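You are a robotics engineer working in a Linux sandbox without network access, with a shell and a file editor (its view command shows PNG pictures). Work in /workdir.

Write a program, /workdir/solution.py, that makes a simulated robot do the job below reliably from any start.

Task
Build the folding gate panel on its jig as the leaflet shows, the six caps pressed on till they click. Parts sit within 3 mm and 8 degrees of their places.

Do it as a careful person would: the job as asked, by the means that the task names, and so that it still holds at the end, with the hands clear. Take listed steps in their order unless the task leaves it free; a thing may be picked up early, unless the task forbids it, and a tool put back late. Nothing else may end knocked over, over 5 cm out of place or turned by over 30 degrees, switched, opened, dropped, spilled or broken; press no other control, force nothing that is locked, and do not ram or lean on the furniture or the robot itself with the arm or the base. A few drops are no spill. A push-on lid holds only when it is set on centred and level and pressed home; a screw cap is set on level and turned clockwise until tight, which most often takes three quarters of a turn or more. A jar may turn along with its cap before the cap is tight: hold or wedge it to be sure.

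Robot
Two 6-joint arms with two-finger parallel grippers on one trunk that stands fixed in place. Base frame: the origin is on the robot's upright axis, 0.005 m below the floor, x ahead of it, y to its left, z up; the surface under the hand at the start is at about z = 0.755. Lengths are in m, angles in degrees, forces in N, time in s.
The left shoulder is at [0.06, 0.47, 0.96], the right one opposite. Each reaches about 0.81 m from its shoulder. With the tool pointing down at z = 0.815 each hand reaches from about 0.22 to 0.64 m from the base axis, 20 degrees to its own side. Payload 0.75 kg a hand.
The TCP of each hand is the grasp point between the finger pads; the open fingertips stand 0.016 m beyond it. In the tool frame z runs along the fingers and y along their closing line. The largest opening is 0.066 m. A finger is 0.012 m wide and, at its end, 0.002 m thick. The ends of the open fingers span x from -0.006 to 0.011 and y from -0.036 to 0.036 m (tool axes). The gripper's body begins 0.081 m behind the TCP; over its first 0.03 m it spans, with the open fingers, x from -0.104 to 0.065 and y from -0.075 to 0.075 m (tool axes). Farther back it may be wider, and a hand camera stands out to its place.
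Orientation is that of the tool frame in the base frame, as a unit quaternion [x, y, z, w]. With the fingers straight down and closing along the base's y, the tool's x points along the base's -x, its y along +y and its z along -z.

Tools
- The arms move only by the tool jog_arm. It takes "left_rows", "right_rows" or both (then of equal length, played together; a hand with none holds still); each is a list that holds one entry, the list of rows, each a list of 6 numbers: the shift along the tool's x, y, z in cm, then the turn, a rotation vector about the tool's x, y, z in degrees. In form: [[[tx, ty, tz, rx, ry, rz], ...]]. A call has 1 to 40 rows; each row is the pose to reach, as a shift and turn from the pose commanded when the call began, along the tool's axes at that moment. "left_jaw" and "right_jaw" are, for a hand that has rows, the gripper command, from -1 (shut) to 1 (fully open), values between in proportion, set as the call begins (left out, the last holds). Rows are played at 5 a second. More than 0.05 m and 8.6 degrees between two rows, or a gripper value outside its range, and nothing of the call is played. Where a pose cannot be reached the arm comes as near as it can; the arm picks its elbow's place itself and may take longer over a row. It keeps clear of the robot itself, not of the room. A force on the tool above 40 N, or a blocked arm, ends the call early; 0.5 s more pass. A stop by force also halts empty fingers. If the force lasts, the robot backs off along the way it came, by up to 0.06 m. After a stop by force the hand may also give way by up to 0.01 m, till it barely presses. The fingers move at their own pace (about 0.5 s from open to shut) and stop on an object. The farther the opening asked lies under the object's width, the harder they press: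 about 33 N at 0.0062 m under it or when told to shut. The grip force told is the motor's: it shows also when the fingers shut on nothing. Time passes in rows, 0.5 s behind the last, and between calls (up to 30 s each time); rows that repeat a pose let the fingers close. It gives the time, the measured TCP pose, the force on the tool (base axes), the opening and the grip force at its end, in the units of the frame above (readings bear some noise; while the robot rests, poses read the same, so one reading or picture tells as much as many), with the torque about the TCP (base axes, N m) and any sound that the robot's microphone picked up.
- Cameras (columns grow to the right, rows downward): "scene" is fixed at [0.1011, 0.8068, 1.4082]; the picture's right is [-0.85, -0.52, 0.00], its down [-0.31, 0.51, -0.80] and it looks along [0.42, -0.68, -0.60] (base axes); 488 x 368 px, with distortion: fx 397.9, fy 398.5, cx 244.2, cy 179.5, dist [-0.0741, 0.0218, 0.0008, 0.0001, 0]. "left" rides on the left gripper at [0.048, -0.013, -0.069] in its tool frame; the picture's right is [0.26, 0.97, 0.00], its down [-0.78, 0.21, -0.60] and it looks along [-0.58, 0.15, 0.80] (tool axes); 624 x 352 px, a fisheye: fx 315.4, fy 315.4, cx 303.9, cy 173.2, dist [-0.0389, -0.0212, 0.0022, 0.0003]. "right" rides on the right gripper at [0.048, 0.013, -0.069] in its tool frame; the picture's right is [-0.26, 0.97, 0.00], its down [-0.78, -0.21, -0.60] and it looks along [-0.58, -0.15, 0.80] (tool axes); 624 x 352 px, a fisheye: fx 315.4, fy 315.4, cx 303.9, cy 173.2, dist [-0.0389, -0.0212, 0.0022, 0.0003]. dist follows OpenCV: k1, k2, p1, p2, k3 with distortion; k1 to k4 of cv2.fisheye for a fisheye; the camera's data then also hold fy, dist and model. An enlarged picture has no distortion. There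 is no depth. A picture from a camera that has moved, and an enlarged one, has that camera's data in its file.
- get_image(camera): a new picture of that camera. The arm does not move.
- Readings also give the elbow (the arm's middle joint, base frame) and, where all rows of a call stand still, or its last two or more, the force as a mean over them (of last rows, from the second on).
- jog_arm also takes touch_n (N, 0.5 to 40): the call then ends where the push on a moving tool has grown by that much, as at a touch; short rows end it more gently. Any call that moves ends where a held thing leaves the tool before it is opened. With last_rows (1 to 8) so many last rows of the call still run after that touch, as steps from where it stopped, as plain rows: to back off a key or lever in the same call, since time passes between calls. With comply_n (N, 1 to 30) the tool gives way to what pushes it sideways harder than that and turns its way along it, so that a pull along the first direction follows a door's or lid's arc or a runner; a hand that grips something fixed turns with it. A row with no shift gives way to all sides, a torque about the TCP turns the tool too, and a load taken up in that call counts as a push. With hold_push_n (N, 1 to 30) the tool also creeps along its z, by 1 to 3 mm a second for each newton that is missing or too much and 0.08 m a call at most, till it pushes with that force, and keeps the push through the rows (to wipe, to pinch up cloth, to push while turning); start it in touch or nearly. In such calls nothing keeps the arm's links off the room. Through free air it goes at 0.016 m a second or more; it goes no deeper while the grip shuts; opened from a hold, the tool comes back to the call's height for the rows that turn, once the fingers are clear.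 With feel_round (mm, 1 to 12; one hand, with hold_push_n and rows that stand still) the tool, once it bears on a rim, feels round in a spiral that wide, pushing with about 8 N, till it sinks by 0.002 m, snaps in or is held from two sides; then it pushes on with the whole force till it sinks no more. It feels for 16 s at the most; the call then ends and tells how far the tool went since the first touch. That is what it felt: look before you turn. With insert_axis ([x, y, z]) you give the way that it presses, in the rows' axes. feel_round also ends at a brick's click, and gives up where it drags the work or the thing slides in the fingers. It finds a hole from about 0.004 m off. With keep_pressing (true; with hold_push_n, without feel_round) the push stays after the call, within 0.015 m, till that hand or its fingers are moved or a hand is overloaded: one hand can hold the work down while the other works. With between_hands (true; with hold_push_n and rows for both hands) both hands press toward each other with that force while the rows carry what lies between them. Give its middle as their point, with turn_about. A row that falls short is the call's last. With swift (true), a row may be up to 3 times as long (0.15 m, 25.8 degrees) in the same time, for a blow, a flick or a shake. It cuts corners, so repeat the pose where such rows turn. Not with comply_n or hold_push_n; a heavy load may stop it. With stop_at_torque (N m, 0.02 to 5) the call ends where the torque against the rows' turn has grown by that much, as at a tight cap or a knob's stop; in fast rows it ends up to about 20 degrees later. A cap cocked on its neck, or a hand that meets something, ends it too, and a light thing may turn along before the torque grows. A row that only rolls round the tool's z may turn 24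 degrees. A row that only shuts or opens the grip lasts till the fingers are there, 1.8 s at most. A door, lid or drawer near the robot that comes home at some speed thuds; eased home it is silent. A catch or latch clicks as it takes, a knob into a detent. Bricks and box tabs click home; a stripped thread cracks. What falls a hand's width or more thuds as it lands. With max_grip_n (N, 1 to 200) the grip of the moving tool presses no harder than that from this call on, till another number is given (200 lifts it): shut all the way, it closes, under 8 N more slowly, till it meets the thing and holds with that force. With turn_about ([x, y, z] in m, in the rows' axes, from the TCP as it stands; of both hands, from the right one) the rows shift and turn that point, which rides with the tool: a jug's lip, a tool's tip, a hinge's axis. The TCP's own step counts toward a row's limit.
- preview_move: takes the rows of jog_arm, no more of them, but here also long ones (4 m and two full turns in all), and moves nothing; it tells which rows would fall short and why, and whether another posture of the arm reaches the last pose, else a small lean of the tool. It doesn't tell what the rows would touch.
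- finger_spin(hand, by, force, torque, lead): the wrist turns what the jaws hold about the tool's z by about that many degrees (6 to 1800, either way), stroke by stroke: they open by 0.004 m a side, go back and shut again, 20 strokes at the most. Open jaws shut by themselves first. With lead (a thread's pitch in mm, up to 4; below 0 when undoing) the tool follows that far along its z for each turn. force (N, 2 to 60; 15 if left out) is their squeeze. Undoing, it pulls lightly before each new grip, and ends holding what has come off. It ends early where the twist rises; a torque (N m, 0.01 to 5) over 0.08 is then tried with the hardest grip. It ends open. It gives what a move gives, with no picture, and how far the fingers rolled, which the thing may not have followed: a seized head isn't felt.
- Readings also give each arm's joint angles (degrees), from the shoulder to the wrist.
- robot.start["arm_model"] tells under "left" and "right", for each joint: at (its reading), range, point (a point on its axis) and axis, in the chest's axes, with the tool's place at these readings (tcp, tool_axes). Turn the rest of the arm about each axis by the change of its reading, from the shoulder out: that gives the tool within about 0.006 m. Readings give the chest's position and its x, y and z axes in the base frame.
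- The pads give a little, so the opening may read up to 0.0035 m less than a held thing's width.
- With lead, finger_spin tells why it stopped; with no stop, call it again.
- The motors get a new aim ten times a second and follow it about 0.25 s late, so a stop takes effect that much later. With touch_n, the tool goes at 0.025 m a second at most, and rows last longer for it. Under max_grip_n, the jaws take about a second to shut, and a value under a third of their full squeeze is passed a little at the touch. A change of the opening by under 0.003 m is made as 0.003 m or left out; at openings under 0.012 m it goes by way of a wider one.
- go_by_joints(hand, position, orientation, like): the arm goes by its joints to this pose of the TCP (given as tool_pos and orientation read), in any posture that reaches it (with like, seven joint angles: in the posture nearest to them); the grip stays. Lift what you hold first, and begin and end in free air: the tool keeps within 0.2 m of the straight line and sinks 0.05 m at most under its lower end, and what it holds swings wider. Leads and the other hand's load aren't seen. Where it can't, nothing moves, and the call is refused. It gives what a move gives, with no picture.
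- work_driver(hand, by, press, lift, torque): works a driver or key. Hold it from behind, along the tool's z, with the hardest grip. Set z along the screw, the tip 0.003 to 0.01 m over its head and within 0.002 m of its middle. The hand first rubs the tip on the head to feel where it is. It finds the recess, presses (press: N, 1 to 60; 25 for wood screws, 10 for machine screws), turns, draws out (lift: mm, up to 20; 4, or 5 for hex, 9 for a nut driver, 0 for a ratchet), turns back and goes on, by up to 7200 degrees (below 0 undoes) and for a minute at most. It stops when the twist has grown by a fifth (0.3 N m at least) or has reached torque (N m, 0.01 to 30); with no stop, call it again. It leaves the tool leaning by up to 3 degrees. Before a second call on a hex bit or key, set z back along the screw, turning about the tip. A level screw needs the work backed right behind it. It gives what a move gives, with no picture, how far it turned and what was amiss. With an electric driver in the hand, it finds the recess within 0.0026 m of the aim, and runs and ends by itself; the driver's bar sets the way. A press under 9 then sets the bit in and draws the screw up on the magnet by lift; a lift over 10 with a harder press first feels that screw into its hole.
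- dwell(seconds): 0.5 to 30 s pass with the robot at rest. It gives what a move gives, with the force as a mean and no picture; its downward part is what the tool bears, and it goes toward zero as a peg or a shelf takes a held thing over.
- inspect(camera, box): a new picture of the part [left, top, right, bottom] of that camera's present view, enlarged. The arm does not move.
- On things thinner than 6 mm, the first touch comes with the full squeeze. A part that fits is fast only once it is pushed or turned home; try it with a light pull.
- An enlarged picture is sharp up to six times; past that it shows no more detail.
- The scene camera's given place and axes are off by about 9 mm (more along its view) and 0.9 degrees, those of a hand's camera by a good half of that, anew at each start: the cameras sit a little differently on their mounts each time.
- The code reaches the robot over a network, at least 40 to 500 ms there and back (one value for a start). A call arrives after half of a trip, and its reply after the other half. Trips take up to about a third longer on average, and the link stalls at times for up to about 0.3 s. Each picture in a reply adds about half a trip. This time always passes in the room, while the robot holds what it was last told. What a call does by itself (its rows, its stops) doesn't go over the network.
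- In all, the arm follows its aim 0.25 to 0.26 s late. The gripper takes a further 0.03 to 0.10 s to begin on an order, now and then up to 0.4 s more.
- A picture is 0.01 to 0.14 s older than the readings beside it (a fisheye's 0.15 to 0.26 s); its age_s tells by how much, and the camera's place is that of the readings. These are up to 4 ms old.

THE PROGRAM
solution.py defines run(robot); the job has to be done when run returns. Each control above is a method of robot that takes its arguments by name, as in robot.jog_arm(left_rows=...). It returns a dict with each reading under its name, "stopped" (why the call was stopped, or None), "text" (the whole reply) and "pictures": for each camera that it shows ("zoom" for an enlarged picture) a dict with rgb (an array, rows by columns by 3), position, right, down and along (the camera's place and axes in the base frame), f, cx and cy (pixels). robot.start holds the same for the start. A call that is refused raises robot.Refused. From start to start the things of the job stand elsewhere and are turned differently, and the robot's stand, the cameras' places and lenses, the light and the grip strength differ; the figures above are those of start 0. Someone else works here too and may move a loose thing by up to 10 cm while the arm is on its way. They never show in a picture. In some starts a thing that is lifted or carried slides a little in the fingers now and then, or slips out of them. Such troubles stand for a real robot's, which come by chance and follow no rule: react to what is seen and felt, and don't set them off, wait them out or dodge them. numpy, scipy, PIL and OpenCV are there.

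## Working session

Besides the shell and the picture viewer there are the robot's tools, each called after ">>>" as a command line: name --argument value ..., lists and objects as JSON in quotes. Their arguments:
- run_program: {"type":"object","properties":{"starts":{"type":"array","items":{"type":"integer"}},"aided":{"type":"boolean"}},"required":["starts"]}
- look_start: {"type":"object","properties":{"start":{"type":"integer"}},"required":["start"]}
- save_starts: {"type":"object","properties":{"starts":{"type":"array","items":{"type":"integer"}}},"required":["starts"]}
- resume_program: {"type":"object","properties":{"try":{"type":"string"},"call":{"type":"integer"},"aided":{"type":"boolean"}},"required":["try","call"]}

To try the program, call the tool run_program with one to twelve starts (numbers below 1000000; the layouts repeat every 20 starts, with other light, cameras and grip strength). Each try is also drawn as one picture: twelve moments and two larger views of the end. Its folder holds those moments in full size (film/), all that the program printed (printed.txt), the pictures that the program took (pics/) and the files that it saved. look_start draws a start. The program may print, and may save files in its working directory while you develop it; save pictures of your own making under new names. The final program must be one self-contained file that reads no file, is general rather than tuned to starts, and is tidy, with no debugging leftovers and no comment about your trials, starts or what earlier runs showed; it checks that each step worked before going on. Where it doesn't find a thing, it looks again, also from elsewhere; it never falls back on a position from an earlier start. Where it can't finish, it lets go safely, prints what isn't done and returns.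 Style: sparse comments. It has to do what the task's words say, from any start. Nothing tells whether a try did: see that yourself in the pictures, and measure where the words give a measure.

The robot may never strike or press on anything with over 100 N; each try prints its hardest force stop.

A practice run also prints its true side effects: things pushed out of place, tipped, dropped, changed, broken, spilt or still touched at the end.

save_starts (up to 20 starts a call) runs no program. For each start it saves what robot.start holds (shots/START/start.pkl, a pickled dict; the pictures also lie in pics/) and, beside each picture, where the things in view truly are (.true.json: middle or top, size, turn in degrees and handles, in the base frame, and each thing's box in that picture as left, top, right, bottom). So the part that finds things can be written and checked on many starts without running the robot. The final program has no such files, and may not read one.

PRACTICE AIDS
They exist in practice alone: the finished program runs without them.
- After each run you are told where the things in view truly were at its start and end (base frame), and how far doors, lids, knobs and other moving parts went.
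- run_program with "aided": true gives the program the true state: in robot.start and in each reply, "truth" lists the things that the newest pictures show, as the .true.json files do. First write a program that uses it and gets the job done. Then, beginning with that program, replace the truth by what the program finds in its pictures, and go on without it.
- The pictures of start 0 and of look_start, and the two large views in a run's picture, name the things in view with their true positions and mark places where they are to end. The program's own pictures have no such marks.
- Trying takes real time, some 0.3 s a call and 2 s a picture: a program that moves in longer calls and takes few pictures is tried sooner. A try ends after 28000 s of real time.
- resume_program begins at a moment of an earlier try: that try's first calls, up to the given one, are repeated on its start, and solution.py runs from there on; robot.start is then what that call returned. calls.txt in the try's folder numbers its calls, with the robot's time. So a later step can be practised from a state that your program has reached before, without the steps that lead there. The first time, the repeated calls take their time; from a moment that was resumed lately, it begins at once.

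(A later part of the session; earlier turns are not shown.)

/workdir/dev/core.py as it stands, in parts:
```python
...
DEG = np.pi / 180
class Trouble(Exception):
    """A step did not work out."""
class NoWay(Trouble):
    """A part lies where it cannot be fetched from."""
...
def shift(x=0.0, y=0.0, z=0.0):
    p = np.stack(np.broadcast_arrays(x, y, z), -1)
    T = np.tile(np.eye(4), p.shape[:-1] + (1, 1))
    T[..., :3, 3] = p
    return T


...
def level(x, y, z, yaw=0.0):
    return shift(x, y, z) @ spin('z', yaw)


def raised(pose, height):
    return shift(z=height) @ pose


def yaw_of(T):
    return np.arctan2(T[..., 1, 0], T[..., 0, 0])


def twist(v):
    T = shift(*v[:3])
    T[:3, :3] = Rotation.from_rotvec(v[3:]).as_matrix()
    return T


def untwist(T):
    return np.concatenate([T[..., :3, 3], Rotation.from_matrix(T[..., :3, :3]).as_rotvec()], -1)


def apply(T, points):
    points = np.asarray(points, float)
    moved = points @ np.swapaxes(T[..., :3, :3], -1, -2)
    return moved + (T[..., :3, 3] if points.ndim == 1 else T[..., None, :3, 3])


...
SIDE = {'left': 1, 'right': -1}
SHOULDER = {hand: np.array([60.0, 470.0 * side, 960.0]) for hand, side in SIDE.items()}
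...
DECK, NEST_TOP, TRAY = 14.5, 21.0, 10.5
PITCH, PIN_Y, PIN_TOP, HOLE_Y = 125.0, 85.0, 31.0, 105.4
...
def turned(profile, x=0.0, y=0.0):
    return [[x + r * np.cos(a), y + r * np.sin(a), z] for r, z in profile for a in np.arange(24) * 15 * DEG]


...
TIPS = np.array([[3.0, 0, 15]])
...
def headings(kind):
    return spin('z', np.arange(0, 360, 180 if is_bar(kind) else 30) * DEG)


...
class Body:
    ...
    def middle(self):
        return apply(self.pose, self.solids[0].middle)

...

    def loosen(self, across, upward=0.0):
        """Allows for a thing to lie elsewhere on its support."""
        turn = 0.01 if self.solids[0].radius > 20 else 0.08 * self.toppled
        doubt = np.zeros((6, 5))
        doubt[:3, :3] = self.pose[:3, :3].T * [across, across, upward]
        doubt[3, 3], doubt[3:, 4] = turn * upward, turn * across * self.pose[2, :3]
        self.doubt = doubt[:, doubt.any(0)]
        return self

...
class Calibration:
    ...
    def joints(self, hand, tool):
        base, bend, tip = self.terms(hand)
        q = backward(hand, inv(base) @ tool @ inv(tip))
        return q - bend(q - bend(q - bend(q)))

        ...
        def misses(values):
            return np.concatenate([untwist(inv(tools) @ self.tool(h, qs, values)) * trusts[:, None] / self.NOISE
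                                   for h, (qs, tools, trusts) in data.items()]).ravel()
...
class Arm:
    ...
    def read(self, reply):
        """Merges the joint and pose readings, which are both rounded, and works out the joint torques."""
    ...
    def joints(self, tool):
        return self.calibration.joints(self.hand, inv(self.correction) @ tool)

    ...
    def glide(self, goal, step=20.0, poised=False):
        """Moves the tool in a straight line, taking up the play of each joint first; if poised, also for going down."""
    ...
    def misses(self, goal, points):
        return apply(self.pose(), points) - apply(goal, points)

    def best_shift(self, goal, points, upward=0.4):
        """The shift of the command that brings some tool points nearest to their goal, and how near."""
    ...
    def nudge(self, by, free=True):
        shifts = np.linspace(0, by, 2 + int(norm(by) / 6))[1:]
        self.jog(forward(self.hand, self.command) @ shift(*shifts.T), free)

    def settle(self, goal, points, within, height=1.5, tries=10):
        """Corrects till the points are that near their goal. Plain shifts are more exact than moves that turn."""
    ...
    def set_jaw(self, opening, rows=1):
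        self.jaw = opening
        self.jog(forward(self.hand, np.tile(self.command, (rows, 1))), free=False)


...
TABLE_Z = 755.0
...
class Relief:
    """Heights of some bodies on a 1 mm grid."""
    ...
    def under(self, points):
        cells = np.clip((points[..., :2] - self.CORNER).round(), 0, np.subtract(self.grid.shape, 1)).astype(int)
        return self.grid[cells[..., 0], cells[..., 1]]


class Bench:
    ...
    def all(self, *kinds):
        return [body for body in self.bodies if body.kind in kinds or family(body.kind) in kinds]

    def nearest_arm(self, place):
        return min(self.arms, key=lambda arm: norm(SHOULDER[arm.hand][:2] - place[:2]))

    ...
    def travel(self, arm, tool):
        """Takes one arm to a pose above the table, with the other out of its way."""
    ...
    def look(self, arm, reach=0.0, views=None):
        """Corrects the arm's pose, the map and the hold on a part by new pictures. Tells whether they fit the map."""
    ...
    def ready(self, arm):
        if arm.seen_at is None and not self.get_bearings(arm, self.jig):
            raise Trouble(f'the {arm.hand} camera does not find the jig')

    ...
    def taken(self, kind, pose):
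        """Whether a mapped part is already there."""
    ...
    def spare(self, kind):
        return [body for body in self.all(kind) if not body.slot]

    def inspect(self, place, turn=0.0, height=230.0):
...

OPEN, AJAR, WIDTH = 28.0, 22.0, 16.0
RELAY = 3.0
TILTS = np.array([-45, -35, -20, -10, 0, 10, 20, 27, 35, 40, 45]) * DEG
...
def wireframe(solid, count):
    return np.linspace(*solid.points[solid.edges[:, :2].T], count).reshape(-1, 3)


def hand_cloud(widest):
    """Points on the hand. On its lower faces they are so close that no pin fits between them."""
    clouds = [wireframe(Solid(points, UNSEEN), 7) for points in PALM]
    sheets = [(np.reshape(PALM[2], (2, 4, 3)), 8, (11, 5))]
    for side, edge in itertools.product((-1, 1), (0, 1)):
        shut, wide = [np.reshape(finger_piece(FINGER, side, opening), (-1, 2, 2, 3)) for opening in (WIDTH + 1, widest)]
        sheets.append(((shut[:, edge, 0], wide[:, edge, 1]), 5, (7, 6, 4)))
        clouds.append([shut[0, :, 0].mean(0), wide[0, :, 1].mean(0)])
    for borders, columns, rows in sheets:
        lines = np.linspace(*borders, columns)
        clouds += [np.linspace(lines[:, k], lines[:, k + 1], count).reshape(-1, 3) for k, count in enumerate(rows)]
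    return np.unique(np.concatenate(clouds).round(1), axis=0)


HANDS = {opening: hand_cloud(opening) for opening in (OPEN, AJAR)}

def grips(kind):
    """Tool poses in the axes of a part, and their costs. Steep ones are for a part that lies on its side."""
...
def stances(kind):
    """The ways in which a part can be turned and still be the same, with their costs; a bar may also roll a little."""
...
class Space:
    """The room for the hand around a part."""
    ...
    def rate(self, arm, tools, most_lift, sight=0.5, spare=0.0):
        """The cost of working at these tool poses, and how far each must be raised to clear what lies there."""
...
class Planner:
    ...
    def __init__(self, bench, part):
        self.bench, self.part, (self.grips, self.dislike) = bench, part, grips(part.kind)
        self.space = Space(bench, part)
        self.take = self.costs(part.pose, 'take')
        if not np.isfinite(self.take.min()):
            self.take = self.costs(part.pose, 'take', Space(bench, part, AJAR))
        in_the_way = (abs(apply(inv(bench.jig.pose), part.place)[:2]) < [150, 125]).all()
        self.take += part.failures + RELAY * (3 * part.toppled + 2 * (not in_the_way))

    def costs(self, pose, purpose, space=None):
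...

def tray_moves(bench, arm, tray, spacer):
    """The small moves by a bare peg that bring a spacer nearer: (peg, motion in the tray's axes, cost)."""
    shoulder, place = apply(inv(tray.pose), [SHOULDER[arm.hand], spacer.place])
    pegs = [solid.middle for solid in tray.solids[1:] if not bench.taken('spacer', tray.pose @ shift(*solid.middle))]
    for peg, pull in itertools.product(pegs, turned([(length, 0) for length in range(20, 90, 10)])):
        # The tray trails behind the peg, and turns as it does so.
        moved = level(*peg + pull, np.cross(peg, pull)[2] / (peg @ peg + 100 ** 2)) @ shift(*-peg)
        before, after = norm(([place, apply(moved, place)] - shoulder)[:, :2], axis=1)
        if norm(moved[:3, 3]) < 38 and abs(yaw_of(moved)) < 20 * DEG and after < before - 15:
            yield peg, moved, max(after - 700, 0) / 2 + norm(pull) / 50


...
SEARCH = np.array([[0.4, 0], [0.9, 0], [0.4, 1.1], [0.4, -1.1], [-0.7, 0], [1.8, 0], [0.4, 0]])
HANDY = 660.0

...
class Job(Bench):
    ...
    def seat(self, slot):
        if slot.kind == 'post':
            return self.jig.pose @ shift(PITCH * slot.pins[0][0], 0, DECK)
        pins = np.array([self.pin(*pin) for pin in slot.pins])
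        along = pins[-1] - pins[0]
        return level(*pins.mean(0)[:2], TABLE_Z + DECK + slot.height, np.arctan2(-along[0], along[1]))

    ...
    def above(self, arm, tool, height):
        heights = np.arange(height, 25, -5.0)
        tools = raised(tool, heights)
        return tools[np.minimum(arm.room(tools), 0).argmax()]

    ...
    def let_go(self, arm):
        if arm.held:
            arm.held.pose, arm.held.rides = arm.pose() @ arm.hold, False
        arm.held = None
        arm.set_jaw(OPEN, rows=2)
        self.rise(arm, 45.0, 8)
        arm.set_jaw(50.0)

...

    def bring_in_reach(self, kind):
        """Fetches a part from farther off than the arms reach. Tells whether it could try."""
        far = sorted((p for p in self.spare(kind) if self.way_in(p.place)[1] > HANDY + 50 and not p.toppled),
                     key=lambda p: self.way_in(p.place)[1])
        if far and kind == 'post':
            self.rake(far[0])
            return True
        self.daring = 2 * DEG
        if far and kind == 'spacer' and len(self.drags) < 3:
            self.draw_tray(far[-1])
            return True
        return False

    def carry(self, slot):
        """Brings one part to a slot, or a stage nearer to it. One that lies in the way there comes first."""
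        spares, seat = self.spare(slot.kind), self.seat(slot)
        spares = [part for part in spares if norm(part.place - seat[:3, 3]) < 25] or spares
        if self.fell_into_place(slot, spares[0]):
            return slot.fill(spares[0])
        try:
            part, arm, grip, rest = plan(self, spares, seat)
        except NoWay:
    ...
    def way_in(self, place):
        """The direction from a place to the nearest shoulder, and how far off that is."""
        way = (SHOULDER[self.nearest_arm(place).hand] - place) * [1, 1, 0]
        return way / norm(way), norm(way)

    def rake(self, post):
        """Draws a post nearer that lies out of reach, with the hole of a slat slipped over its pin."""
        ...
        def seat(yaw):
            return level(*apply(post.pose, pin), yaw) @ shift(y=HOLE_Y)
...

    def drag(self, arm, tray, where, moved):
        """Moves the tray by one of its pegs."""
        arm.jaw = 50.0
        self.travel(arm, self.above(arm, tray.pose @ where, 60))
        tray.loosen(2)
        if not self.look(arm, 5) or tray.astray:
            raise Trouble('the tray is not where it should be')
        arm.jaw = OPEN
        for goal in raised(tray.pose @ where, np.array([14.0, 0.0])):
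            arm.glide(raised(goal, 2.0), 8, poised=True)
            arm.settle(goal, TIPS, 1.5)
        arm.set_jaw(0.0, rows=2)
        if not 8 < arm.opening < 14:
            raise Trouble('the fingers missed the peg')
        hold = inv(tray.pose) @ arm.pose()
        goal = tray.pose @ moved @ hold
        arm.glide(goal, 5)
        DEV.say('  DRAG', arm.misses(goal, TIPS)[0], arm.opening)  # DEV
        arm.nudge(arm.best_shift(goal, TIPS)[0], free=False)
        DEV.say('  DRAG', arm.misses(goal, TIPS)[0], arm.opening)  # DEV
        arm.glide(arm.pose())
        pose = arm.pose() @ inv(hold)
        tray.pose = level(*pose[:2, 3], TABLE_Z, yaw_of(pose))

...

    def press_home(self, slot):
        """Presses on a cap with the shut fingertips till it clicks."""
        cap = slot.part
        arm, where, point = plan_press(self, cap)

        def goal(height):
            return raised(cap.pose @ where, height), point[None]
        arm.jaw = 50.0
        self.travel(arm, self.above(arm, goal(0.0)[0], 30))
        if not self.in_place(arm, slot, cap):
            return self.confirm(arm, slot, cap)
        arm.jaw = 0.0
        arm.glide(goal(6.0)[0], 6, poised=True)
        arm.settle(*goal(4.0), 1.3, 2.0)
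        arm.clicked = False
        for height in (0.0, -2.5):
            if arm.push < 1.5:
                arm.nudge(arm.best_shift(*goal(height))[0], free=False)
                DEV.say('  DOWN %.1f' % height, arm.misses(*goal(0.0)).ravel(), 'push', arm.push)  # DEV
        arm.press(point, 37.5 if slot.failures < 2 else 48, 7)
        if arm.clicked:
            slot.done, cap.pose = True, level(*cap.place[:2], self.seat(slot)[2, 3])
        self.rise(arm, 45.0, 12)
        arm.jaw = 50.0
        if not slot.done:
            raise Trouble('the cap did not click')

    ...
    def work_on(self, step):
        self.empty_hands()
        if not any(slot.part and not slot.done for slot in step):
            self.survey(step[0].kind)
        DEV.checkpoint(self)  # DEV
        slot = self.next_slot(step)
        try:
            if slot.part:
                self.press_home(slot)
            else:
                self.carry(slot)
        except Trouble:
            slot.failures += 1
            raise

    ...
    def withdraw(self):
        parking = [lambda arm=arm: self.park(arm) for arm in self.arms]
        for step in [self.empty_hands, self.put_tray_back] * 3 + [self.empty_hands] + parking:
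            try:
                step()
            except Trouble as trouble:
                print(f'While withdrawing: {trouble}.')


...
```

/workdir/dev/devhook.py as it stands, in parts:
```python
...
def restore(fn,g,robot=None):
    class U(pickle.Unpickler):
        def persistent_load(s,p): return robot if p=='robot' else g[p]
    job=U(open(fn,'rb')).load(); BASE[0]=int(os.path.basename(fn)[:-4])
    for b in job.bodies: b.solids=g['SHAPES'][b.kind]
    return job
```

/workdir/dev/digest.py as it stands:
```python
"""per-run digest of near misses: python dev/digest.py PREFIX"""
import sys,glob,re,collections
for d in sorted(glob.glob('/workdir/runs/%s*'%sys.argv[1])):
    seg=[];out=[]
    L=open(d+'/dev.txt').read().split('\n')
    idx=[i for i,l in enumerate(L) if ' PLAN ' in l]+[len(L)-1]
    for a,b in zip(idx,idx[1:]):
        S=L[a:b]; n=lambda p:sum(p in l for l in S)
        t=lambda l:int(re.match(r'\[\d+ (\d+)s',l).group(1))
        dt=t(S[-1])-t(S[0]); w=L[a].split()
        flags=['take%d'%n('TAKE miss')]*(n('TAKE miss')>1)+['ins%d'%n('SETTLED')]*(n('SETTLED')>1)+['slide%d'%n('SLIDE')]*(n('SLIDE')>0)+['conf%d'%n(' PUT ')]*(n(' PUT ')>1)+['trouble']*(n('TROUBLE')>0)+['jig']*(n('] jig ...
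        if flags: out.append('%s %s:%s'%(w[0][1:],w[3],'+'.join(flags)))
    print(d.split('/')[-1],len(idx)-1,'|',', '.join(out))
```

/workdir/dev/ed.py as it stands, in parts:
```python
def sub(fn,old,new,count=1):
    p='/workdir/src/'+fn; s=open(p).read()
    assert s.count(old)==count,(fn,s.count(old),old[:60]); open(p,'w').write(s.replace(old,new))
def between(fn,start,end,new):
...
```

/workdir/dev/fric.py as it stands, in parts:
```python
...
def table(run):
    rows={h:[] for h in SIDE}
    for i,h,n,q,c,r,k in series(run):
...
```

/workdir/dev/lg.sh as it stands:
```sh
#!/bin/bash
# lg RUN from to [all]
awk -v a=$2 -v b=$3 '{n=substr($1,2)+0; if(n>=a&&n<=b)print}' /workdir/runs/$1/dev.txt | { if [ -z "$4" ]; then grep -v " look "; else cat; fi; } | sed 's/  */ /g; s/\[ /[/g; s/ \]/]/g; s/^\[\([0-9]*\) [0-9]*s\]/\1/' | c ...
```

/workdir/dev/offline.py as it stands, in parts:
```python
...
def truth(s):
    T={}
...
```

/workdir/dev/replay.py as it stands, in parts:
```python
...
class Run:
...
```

```bash
cd /workdir && cat > dev/stands.py <<'E'
import sys; sys.path.insert(0,'/workdir/dev')
from offline import *
import os,collections
G=collections.defaultdict(list)
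def r(p): return round(min(norm((np.array(p)-SHOULDER[h])[:2]) for h in SIDE))
for s in sorted(int(os.path.basename(d)) for d in glob.glob('/workdir/shots/*') if os.path.basename(d).isdigit()):
    T=truth(s); j=[t for t in T if 'jig' in t['name']]
    if not j: print(s,'?'); continue
    j=j[0]; J=level(*np.multiply(j['centre'],1000),j['yaw']*DEG)
    far=max(r(apply(J,[x,y,0])) for x in(-125,0,125) for y in(-85,85))
    f=lambda n:[r(np.multiply(t['centre'],1000)) for t in T if t['name'].endswith(n)] or [0]
    G[(s%20,round(J[0,3]/20),round(J[1,3]/20))].append((s,round(J[0,3]),round(J[1,3]),round(J[2,3]),far,max(f('post')),min(f('spacer')),max(f('spacer')),max(f('slat')),min(f('cap')),max(f('cap'))))
for k in sorted(G):
    v=G[k][0]
    if abs(v[2])>200 or v[4]>725: print(k[0],[x[0] for x in G[k]][:4],len(G[k]),'jig',*v[1:4],'pin',v[4],'post',v[5],'spacer',*v[6:8],'slat',v[8],'cap',*v[9:])
print(sum(map(len,G.values())),len(G))
E
python dev/stands.py
```

```text
0 [0, 20, 300, 320] 8 jig 495 57 766 pin 726 post 466 spacer 446 574 slat 587 cap 419 549
0 [380] 1 jig 586 -637 770 pin 701 post 811 spacer 668 842 slat 569 cap 484 593
1 [5001] 1 jig 450 -649 765 pin 570 post 739 spacer 0 0 slat 471 cap 348 550
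1 [1, 21, 41] 3 jig 451 -649 758 pin 571 post 739 spacer 565 707 slat 471 cap 348 512
2 [442] 1 jig 461 -717 770 pin 621 post 718 spacer 541 674 slat 470 cap 392 507
3 [323] 1 jig 628 -703 770 pin 737 post 827 spacer 646 747 slat 587 cap 456 625
4 [5004] 1 jig 396 -210 752 pin 576 post 568 spacer 503 669 slat 328 cap 221 335
4 [24] 1 jig 449 -693 770 pin 593 post 756 spacer 579 659 slat 444 cap 380 483
4 [4] 1 jig 495 -225 753 pin 650 post 655 spacer 582 733 slat 423 cap 316 516
5 [25, 45] 2 jig 602 -580 770 pin 698 post 836 spacer 657 782 slat 480 cap 347 505
6 [5006] 1 jig 611 -652 770 pin 704 post 854 spacer 675 724 slat 556 cap 473 644
9 [29] 1 jig 568 -631 769 pin 671 post 783 spacer 605 686 slat 455 cap 313 488
10 [5010] 1 jig 504 -777 769 pin 648 post 734 spacer 554 667 slat 585 cap 457 668
11 [11, 311, 391, 451] 4 jig 525 83 768 pin 728 post 406 spacer 368 514 slat 598 cap 449 581
12 [5012] 1 jig 458 -756 770 pin 633 post 678 spacer 509 663 slat 541 cap 479 557
13 [313, 333] 2 jig 578 -688 770 pin 684 post 754 spacer 601 770 slat 553 cap 475 634
14 [454] 1 jig 541 -628 769 pin 646 post 743 spacer 571 717 slat 423 cap 352 463
16 [36, 316] 2 jig 616 -686 770 pin 717 post 777 spacer 604 747 slat 584 cap 508 613
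17 [357, 377] 2 jig 620 -692 769 pin 738 post 828 spacer 661 816 slat 525 cap 405 608
19 [359] 1 jig 641 -563 769 pin 728 post 829 spacer 657 803 slat 494 cap 346 544
160 52
```

```bash
cd /workdir; cat > /tmp/q.py <<'E'
import sys; sys.path.insert(0,'/workdir/dev')
from replay import *
R=Run('035_start20007')
for c in (378,379,380,381,534,535,536,598,599,600):
    n,k,r=R.L[c]
    if n!='inspect': print(c,n,r['right_joint angles'],r['right_gripper_width'])
E
python /tmp/q.py; W=110 dev/lg.sh 035_start20007 296 381 | grep  "SETTLED\|SEEN\|TROUB\|guides"; python dev/digest.py 035 | sed 's/ [0-9]* plain:conf2,//g' | cut -c1-330
```

```text
378 jog_arm [21.1, 66.5, 0.0, 35.0, 14.2, 50.2, 144.9] 0.0152
381 jog_arm [21.1, 66.5, 0.0, 34.4, 14.0, 51.0, 145.4] 0.0152
534 jog_arm [19.8, 58.1, 0.0, 56.6, 14.6, 27.6, 154.0] 0.0274
535 jog_arm [20.0, 58.1, 0.0, 57.9, 14.9, 26.0, 153.9] 0.0274
536 jog_arm [20.0, 58.1, 0.0, 57.9, 14.9, 26.0, 153.8] 0.0115
598 jog_arm [29.0, 57.3, 0.0, 56.9, 8.3, 32.8, 160.8] 0.0281
599 jog_arm [28.9, 58.0, 0.0, 55.2, 8.3, 34.1, 160.8] 0.0281
600 jog_arm [28.9, 58.1, 0.0, 54.9, 7.8, 34.4, 161.4] 0.0115
317 guides [397.84 40.35]
330 SETTLED [-0.1 -0.75 1.14 -0.68 -0.24 -2.3] play 0.10
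335 SEEN [0.79 0.62 -14.04 -0.25 1.08 -1.38]
349 SETTLED [-2.36 -1.07 -8.68 -1.17 -2.22 -9.52] play 0.83
353 SEEN [1.62 1.2 -10.13 2.41 0.19 -1.41]
358 SETTLED [-0.35 -0.58 -0.54 -0.64 -0.3 -0.44] play 0.00
362 SEEN [-0.24 1.13 -11.41 1.21 -0.63 -0.96]
376 SETTLED [-1.16 -1.01 -0.47 -1.55 -0.66 -2.89] play 0.17
380 SEEN [-0.17 0.43 -16.72 -1. 0.6 -3.04]
381 TROUBLE the right arm cannot reach there
035_start20000 23 | 33 post:ins2, 82 post:trouble, 342 plain:jig, 437 plain:ins2+conf2
035_start20001 21 | 24 post:trouble, 32 post:conf3+trouble, 105 post:trouble, 132 post:slide1, 431 plain:conf2+jig, 504 spacer:take2
035_start20002 25 | 29 post:trouble, 80 post:jig, 148 post:ins2+slide4, 209 post:trouble, 234 post:trouble, 479 plain:ins2+conf2, 599 spacer:ins2, 648 spacer:ins3, 707 cap:jig
035_start20003 23 | 117 post:ins2+slide1, 242 riveted:jig, 395 plain:conf3+jig, 585 cap:ins2, 782 cap:ins2, 842 cap:ins2+jig
035_start20004 19 | 149 post:slide1, 325 plain:conf2+jig, 361 plain:conf2
035_start20005 19 | 57 post:ins2, 430 spacer:ins2
035_start20006 27 | 49 post:trouble, 75 post:ins4+slide9, 304 riveted:jig, 376 riveted:trouble+jig, 473 plain:conf2+jig, 519 plain:conf2+jig, 715 cap:jig, 756 cap:trouble, 949 cap:trouble
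035_start20007 18 | 24 riveted:trouble+jig, 47 riveted:ins2+jig, 108 post:slide1+conf3+trouble, 202 plain:ins2+jig, 296 plain:ins5+trouble+167s, 395 plain:ins2, 455 post:trouble+jig, 526 shift:trouble, 591 shift:trouble, 603 shift:trouble
035_start20008 24 | 258 riveted:ins2, 434 plain:conf2+jig, 495 spacer:ins2, 662 cap:trouble, 780 cap:jig
035_start20009 21 | 124 post:trouble, 318 riveted:jig, 623 cap:take2
035_start20014 20 | 61 post:slide3, 103 post:trouble, 662 cap:jig
035_start20019 22 | 130 post:trouble, 353 plain:conf2+jig, 456 spacer:ins2+162s, 793 cap:jig
```

```bash
cd /workdir && cp -r src /tmp/src_035 && cat > /tmp/e.py <<'E'
import sys; sys.path.insert(0,'/workdir/dev')
from ed import *
P='e_plan.py'
sub(P,"OPEN, AJAR, WIDTH = 28.0, 22.0, 16.0","AJAR, OPEN, GAPING = 22.0, 28.0, 44.0")
sub(P,"def hand_cloud(widest):","def hand_cloud(*openings):")
sub(P,"for opening in (WIDTH + 1, widest)]","for opening in openings]")
sub(P,"HANDS = {opening: hand_cloud(opening) for opening in (OPEN, AJAR)}","HANDS = {AJAR: hand_cloud(17, AJAR), OPEN: hand_cloud(17, OPEN), GAPING: hand_cloud(34, GAPING)}")
s=open('/workdir/src/e_plan.py').read()
s=s[:s.index('def tray_moves')]+'''def handles(bench, board):
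    """Where a board can be held: the jig by its nests, a tray by its bare pegs."""
    if board is bench.jig:
        return [np.array([x, y, DECK]) for x in (-PITCH, 0, PITCH) for y in (-104, 104)]
    pegs = [np.r_[solid.middle[:2], TRAY] for solid in board.solids[1:]]
    return [peg for peg in pegs if not bench.taken('spacer', board.pose @ shift(*peg))]


def moves_nearer(bench, arm, board, place):
    """The small moves of a board that bring a place on it nearer: (handle, motion in the board's axes, cost)."""
    shoulder, place = apply(inv(board.pose), [SHOULDER[arm.hand], place])
    pulls = turned([(length, 0) for length in range(20, 90, 8)])
    for handle, pull, swing in itertools.product(handles(bench, board), pulls, (1, 0.5, 0)):
        # Left to itself, a board trails behind its handle and turns as it does so.
        turn = np.cross(handle, pull)[2] / (handle @ handle + 100 ** 2)
        moved = level(*handle + pull, swing * turn) @ shift(*-handle)
        before, after = norm(([place, apply(moved, place)] - shoulder)[:, :2], axis=1)
        if norm(moved[:3, 3]) < 38 and abs(yaw_of(moved)) < 20 * DEG and after < before - 15:
            yield handle, moved, max(after - 690, 0) / 2 + norm(pull) / 50 + 60 * (1 - swing) * abs(turn)


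def plan_drag(bench, arm, board, moves):
    """The best of some moves of a board that keep it off the others: (handle, motion, tool pose in its axes)."""
    space = Space(bench, None, GAPING if board is bench.jig else AJAR)
    others = Relief([other for other in bench.all('jig', 'tray') if other is not board], 4)
    rim = wireframe(board.solids[0], 25)
    turns = headings('post') if board is bench.jig else stances('cap')[0]
    holds = (turns[:, None] @ raised(grips('cap')[0][:len(TILTS)], -1.0)).reshape(-1, 4, 4)
    least, best = np.inf, None
    for handle, moved, extra in sorted(moves, key=lambda move: move[2]):
        if extra < least and others.under(apply(board.pose @ moved, rim)).max() == TABLE_Z:
            tools = shift(*handle) @ holds
            first, last = board.pose @ tools, board.pose @ moved @ tools
            cost = (extra + space.rate(arm, first, 0)[0] + space.rate(arm, last, 40)[0]
                    + 3 * np.nan_to_num(abs(arm.joints(first) - arm.joints(last)).max(1)))
            if cost.min() < least:
                least, best = cost.min(), (handle, moved, tools[cost.argmin()])
    if not best:
        raise NoWay(f'the {board.kind} cannot be moved')
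    DEV.say('PLAN shift', board.kind, least, untwist(best[1])[[0, 1, 5]], 'by', best[0])  # DEV
    return best
'''
open('/workdir/src/e_plan.py','w').write(s)
F='f_task.py'
between(F,"    def drag(self, arm, tray, where, moved):","    def press_home",'''    def drag(self, arm, board, where, moved):
        """Slides a board, and all that lies on it, over the table."""
        opening, width = (GAPING, 29) if board is self.jig else (OPEN, 11)
        arm.jaw = 50.0
        self.travel(arm, self.above(arm, board.pose @ where, 60))
        board.loosen(2 * (board is not self.jig))
        if not self.look(arm, 5) or board.astray:
            raise Trouble(f'the {board.kind} is not where it should be')
        arm.jaw = opening
        for goal in raised(board.pose @ where, np.array([opening - 12, 0.0])):
            arm.glide(raised(goal, 2.0), 8, poised=True)
            arm.settle(goal, TIPS, 1.5)
        arm.set_jaw(0.0, rows=2)
        if abs(arm.opening - width) > 3:
            raise Trouble(f'the fingers got no hold on the {board.kind}')
        hold = inv(board.pose) @ arm.pose()
        goal = board.pose @ moved @ hold
        arm.glide(goal, 5)
        for _ in range(3):
            DEV.say('  DRAG', arm.misses(goal, TIPS)[0], arm.opening)  # DEV
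            if norm(arm.misses(goal, TIPS)) > 4:
                arm.nudge(arm.best_shift(goal, TIPS)[0], free=False)
        arm.glide(arm.pose())
        pose = arm.pose() @ inv(hold)
        moved = level(*pose[:2, 3], TABLE_Z, yaw_of(pose)) @ inv(board.pose)
        for body in [body for body in self.bodies if board.bears(body)]:
            body.pose = moved @ body.pose

    def draw_nearer(self, board, place):
        """Draws a board a little nearer if a place on it is far off. Tells whether it did."""
        if self.way_in(place)[1] < FAR or sum(drag[1] == board.kind for drag in self.drags) > 2:
            return False
        arm = self.nearest_arm(place)
        self.ready(arm)
        handle, moved, where = plan_drag(self, arm, board, moves_nearer(self, arm, board, place))
        self.drag(arm, board, where, moved)
        self.drags.append((arm, board.kind, handle, untwist(inv(moved))))
        self.let_go(arm)
        self.inspect(place[:2])
        return True

    def put_boards_back(self):
        while self.drags:
            arm, kind, handle, back = self.drags[-1]
            moves = [(handle, twist(share * back), 60 * (1 - share)) for share in (1.0, 0.8, 0.6)]
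            try:
                _, moved, where = plan_drag(self, arm, *self.all(kind), moves)
            except NoWay:
                self.drags.pop()
                raise
            self.drag(arm, *self.all(kind), where, moved)
            self.drags.pop()
            self.let_go(arm)

''')
between(F,"    def bring_in_reach(self, kind):","    def carry(self",'''    def bring_in_reach(self, kind):
        """Fetches a part from farther off than the arms reach. Tells whether it could try."""
        far = sorted((p for p in self.spare(kind) if self.way_in(p.place)[1] > FAR and not p.toppled),
                     key=lambda p: self.way_in(p.place)[1])
        if far and kind == 'post':
            self.rake(far[0])
            return True
        self.daring = 2 * DEG
        return any(self.draw_nearer(board, part.place) for part in far[-1:] for board in self.all('jig', 'tray')
                   if board.bears(part))

''')
sub(F,"HANDY = 660.0","HANDY, FAR = 660.0, 705.0")
sub(F,"[self.empty_hands, self.put_tray_back] * 3","[self.empty_hands, self.put_boards_back] * 4")
sub(F,"""            if slot.part:
                self.press_home(slot)
            else:
                self.carry(slot)
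        except Trouble:""","""            if slot.failures % 3 == 2 and self.draw_nearer(self.jig, self.seat(slot)[:3, 3]):
                slot.failures += 1
            elif slot.part:
                self.press_home(slot)
            else:
                self.carry(slot)
        except Trouble:""")
sub('a_geo.py',"""    def loosen(self, across""","""    def bears(self, other):
        return (abs(apply(inv(self.pose), other.place)[:2]) < self.solids[0].points.max(0)[:2]).all()

    def loosen(self, across""")
sub(P,"""        in_the_way = (abs(apply(inv(bench.jig.pose), part.place)[:2]) < [150, 125]).all()
        self.take += part.failures + RELAY * (3 * part.toppled + 2 * (not in_the_way))
""","""        self.take += part.failures + RELAY * (3 * part.toppled + 2 * (not bench.jig.bears(part)))
""")
E
python /tmp/e.py && python dev/build.py dev && python dev/undef.py solution.py; grep -n "WIDTH" src/*.py; cat > /tmp/q.py <<'E'
import sys; sys.path.insert(0,'/workdir/dev')
from plansim import *
import core,glob
def test(j,name):
    s=max(j.steps[5],key=lambda s:j.way_in(j.seat(s)[:3,3])[1]); p=j.seat(s)[:3,3]; arm=j.nearest_arm(p); t=time.time()
    try:
        h,m,w=plan_drag(j,arm,j.jig,moves_nearer(j,arm,j.jig,p)); print('   ',name,round(j.way_in(p)[1]),round(j.way_in(apply(j.jig.pose@m@inv(j.jig.pose),p))[1]),'tilt',round(np.arcsin(w[2,0])/DEG),round(time.time()-t,1))
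    except NoWay as e: print(name,round(j.way_in(p)[1]),e)
for run in ('035_start20007','035_start20000','035_start20006','033_start45'):
    f=sorted(glob.glob('/workdir/runs/%s/cp/*.pkl'%run),key=lambda f:int(os.path.basename(f)[:-4]))
    j=DEV.restore(f[-1],vars(core)); test(j,run)
j=DEV.restore('/workdir/runs/035_start20007/cp/526.pkl',vars(core)); test(j,'early'); tray=j.all('post tray')[0]; arm=j.arms[1]
for i in range(3):
    far=max(j.spare('spacer'),key=lambda b:j.way_in(b.place)[1])
    peg,moved,where=plan_drag(j,arm,tray,moves_nearer(j,arm,tray,far.place)); W=tray.pose@moved@inv(tray.pose)
    for b in [b for b in j.bodies if tray.bears(b)]: b.pose=W@b.pose
    print([round(j.way_in(b.place)[1]) for b in j.spare('spacer')])
E
python /tmp/q.py
```

```text
unused [] []
[-1 0s] PLAN shift jig 16.05 [-26.99  23.64  -0.01] by [-125.   104.    14.5]
    035_start20007 754 719 tilt 27 0.2
[-1 0s] PLAN shift jig 1.34 [-28.41 -21.42  -0.03] by [-125.  -104.    14.5]
    035_start20000 727 687 tilt 35 0.3
[-1 0s] PLAN shift jig 0.81 [ 0.44  6.8  -0.09] by [-125.   104.    14.5]
    035_start20006 705 686 tilt 35 0.4
[-1 0s] PLAN shift jig 1.05 [13.25 13.53  0.03] by [125.  104.   14.5]
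    033_start45 695 677 tilt 40 0.3
[-1 0s] PLAN shift jig 16.07 [-26.99  23.64  -0.01] by [-125.   104.    14.5]
    early 754 719 tilt 27 0.2
[-1 0s] PLAN shift post tray 39.84 [  6.83 -36.63  -0.21] by [ 75.  -90.   10.5]
[700, 730, 764]
[-1 0s] PLAN shift post tray 14.16 [  6.83 -36.63  -0.21] by [ 75.  -90.   10.5]
[678, 693, 713]
[-1 0s] PLAN shift post tray 1.34 [  8.21 -21.75  -0.09] by [ 75.  -90.   10.5]
[667, 674, 688]
```

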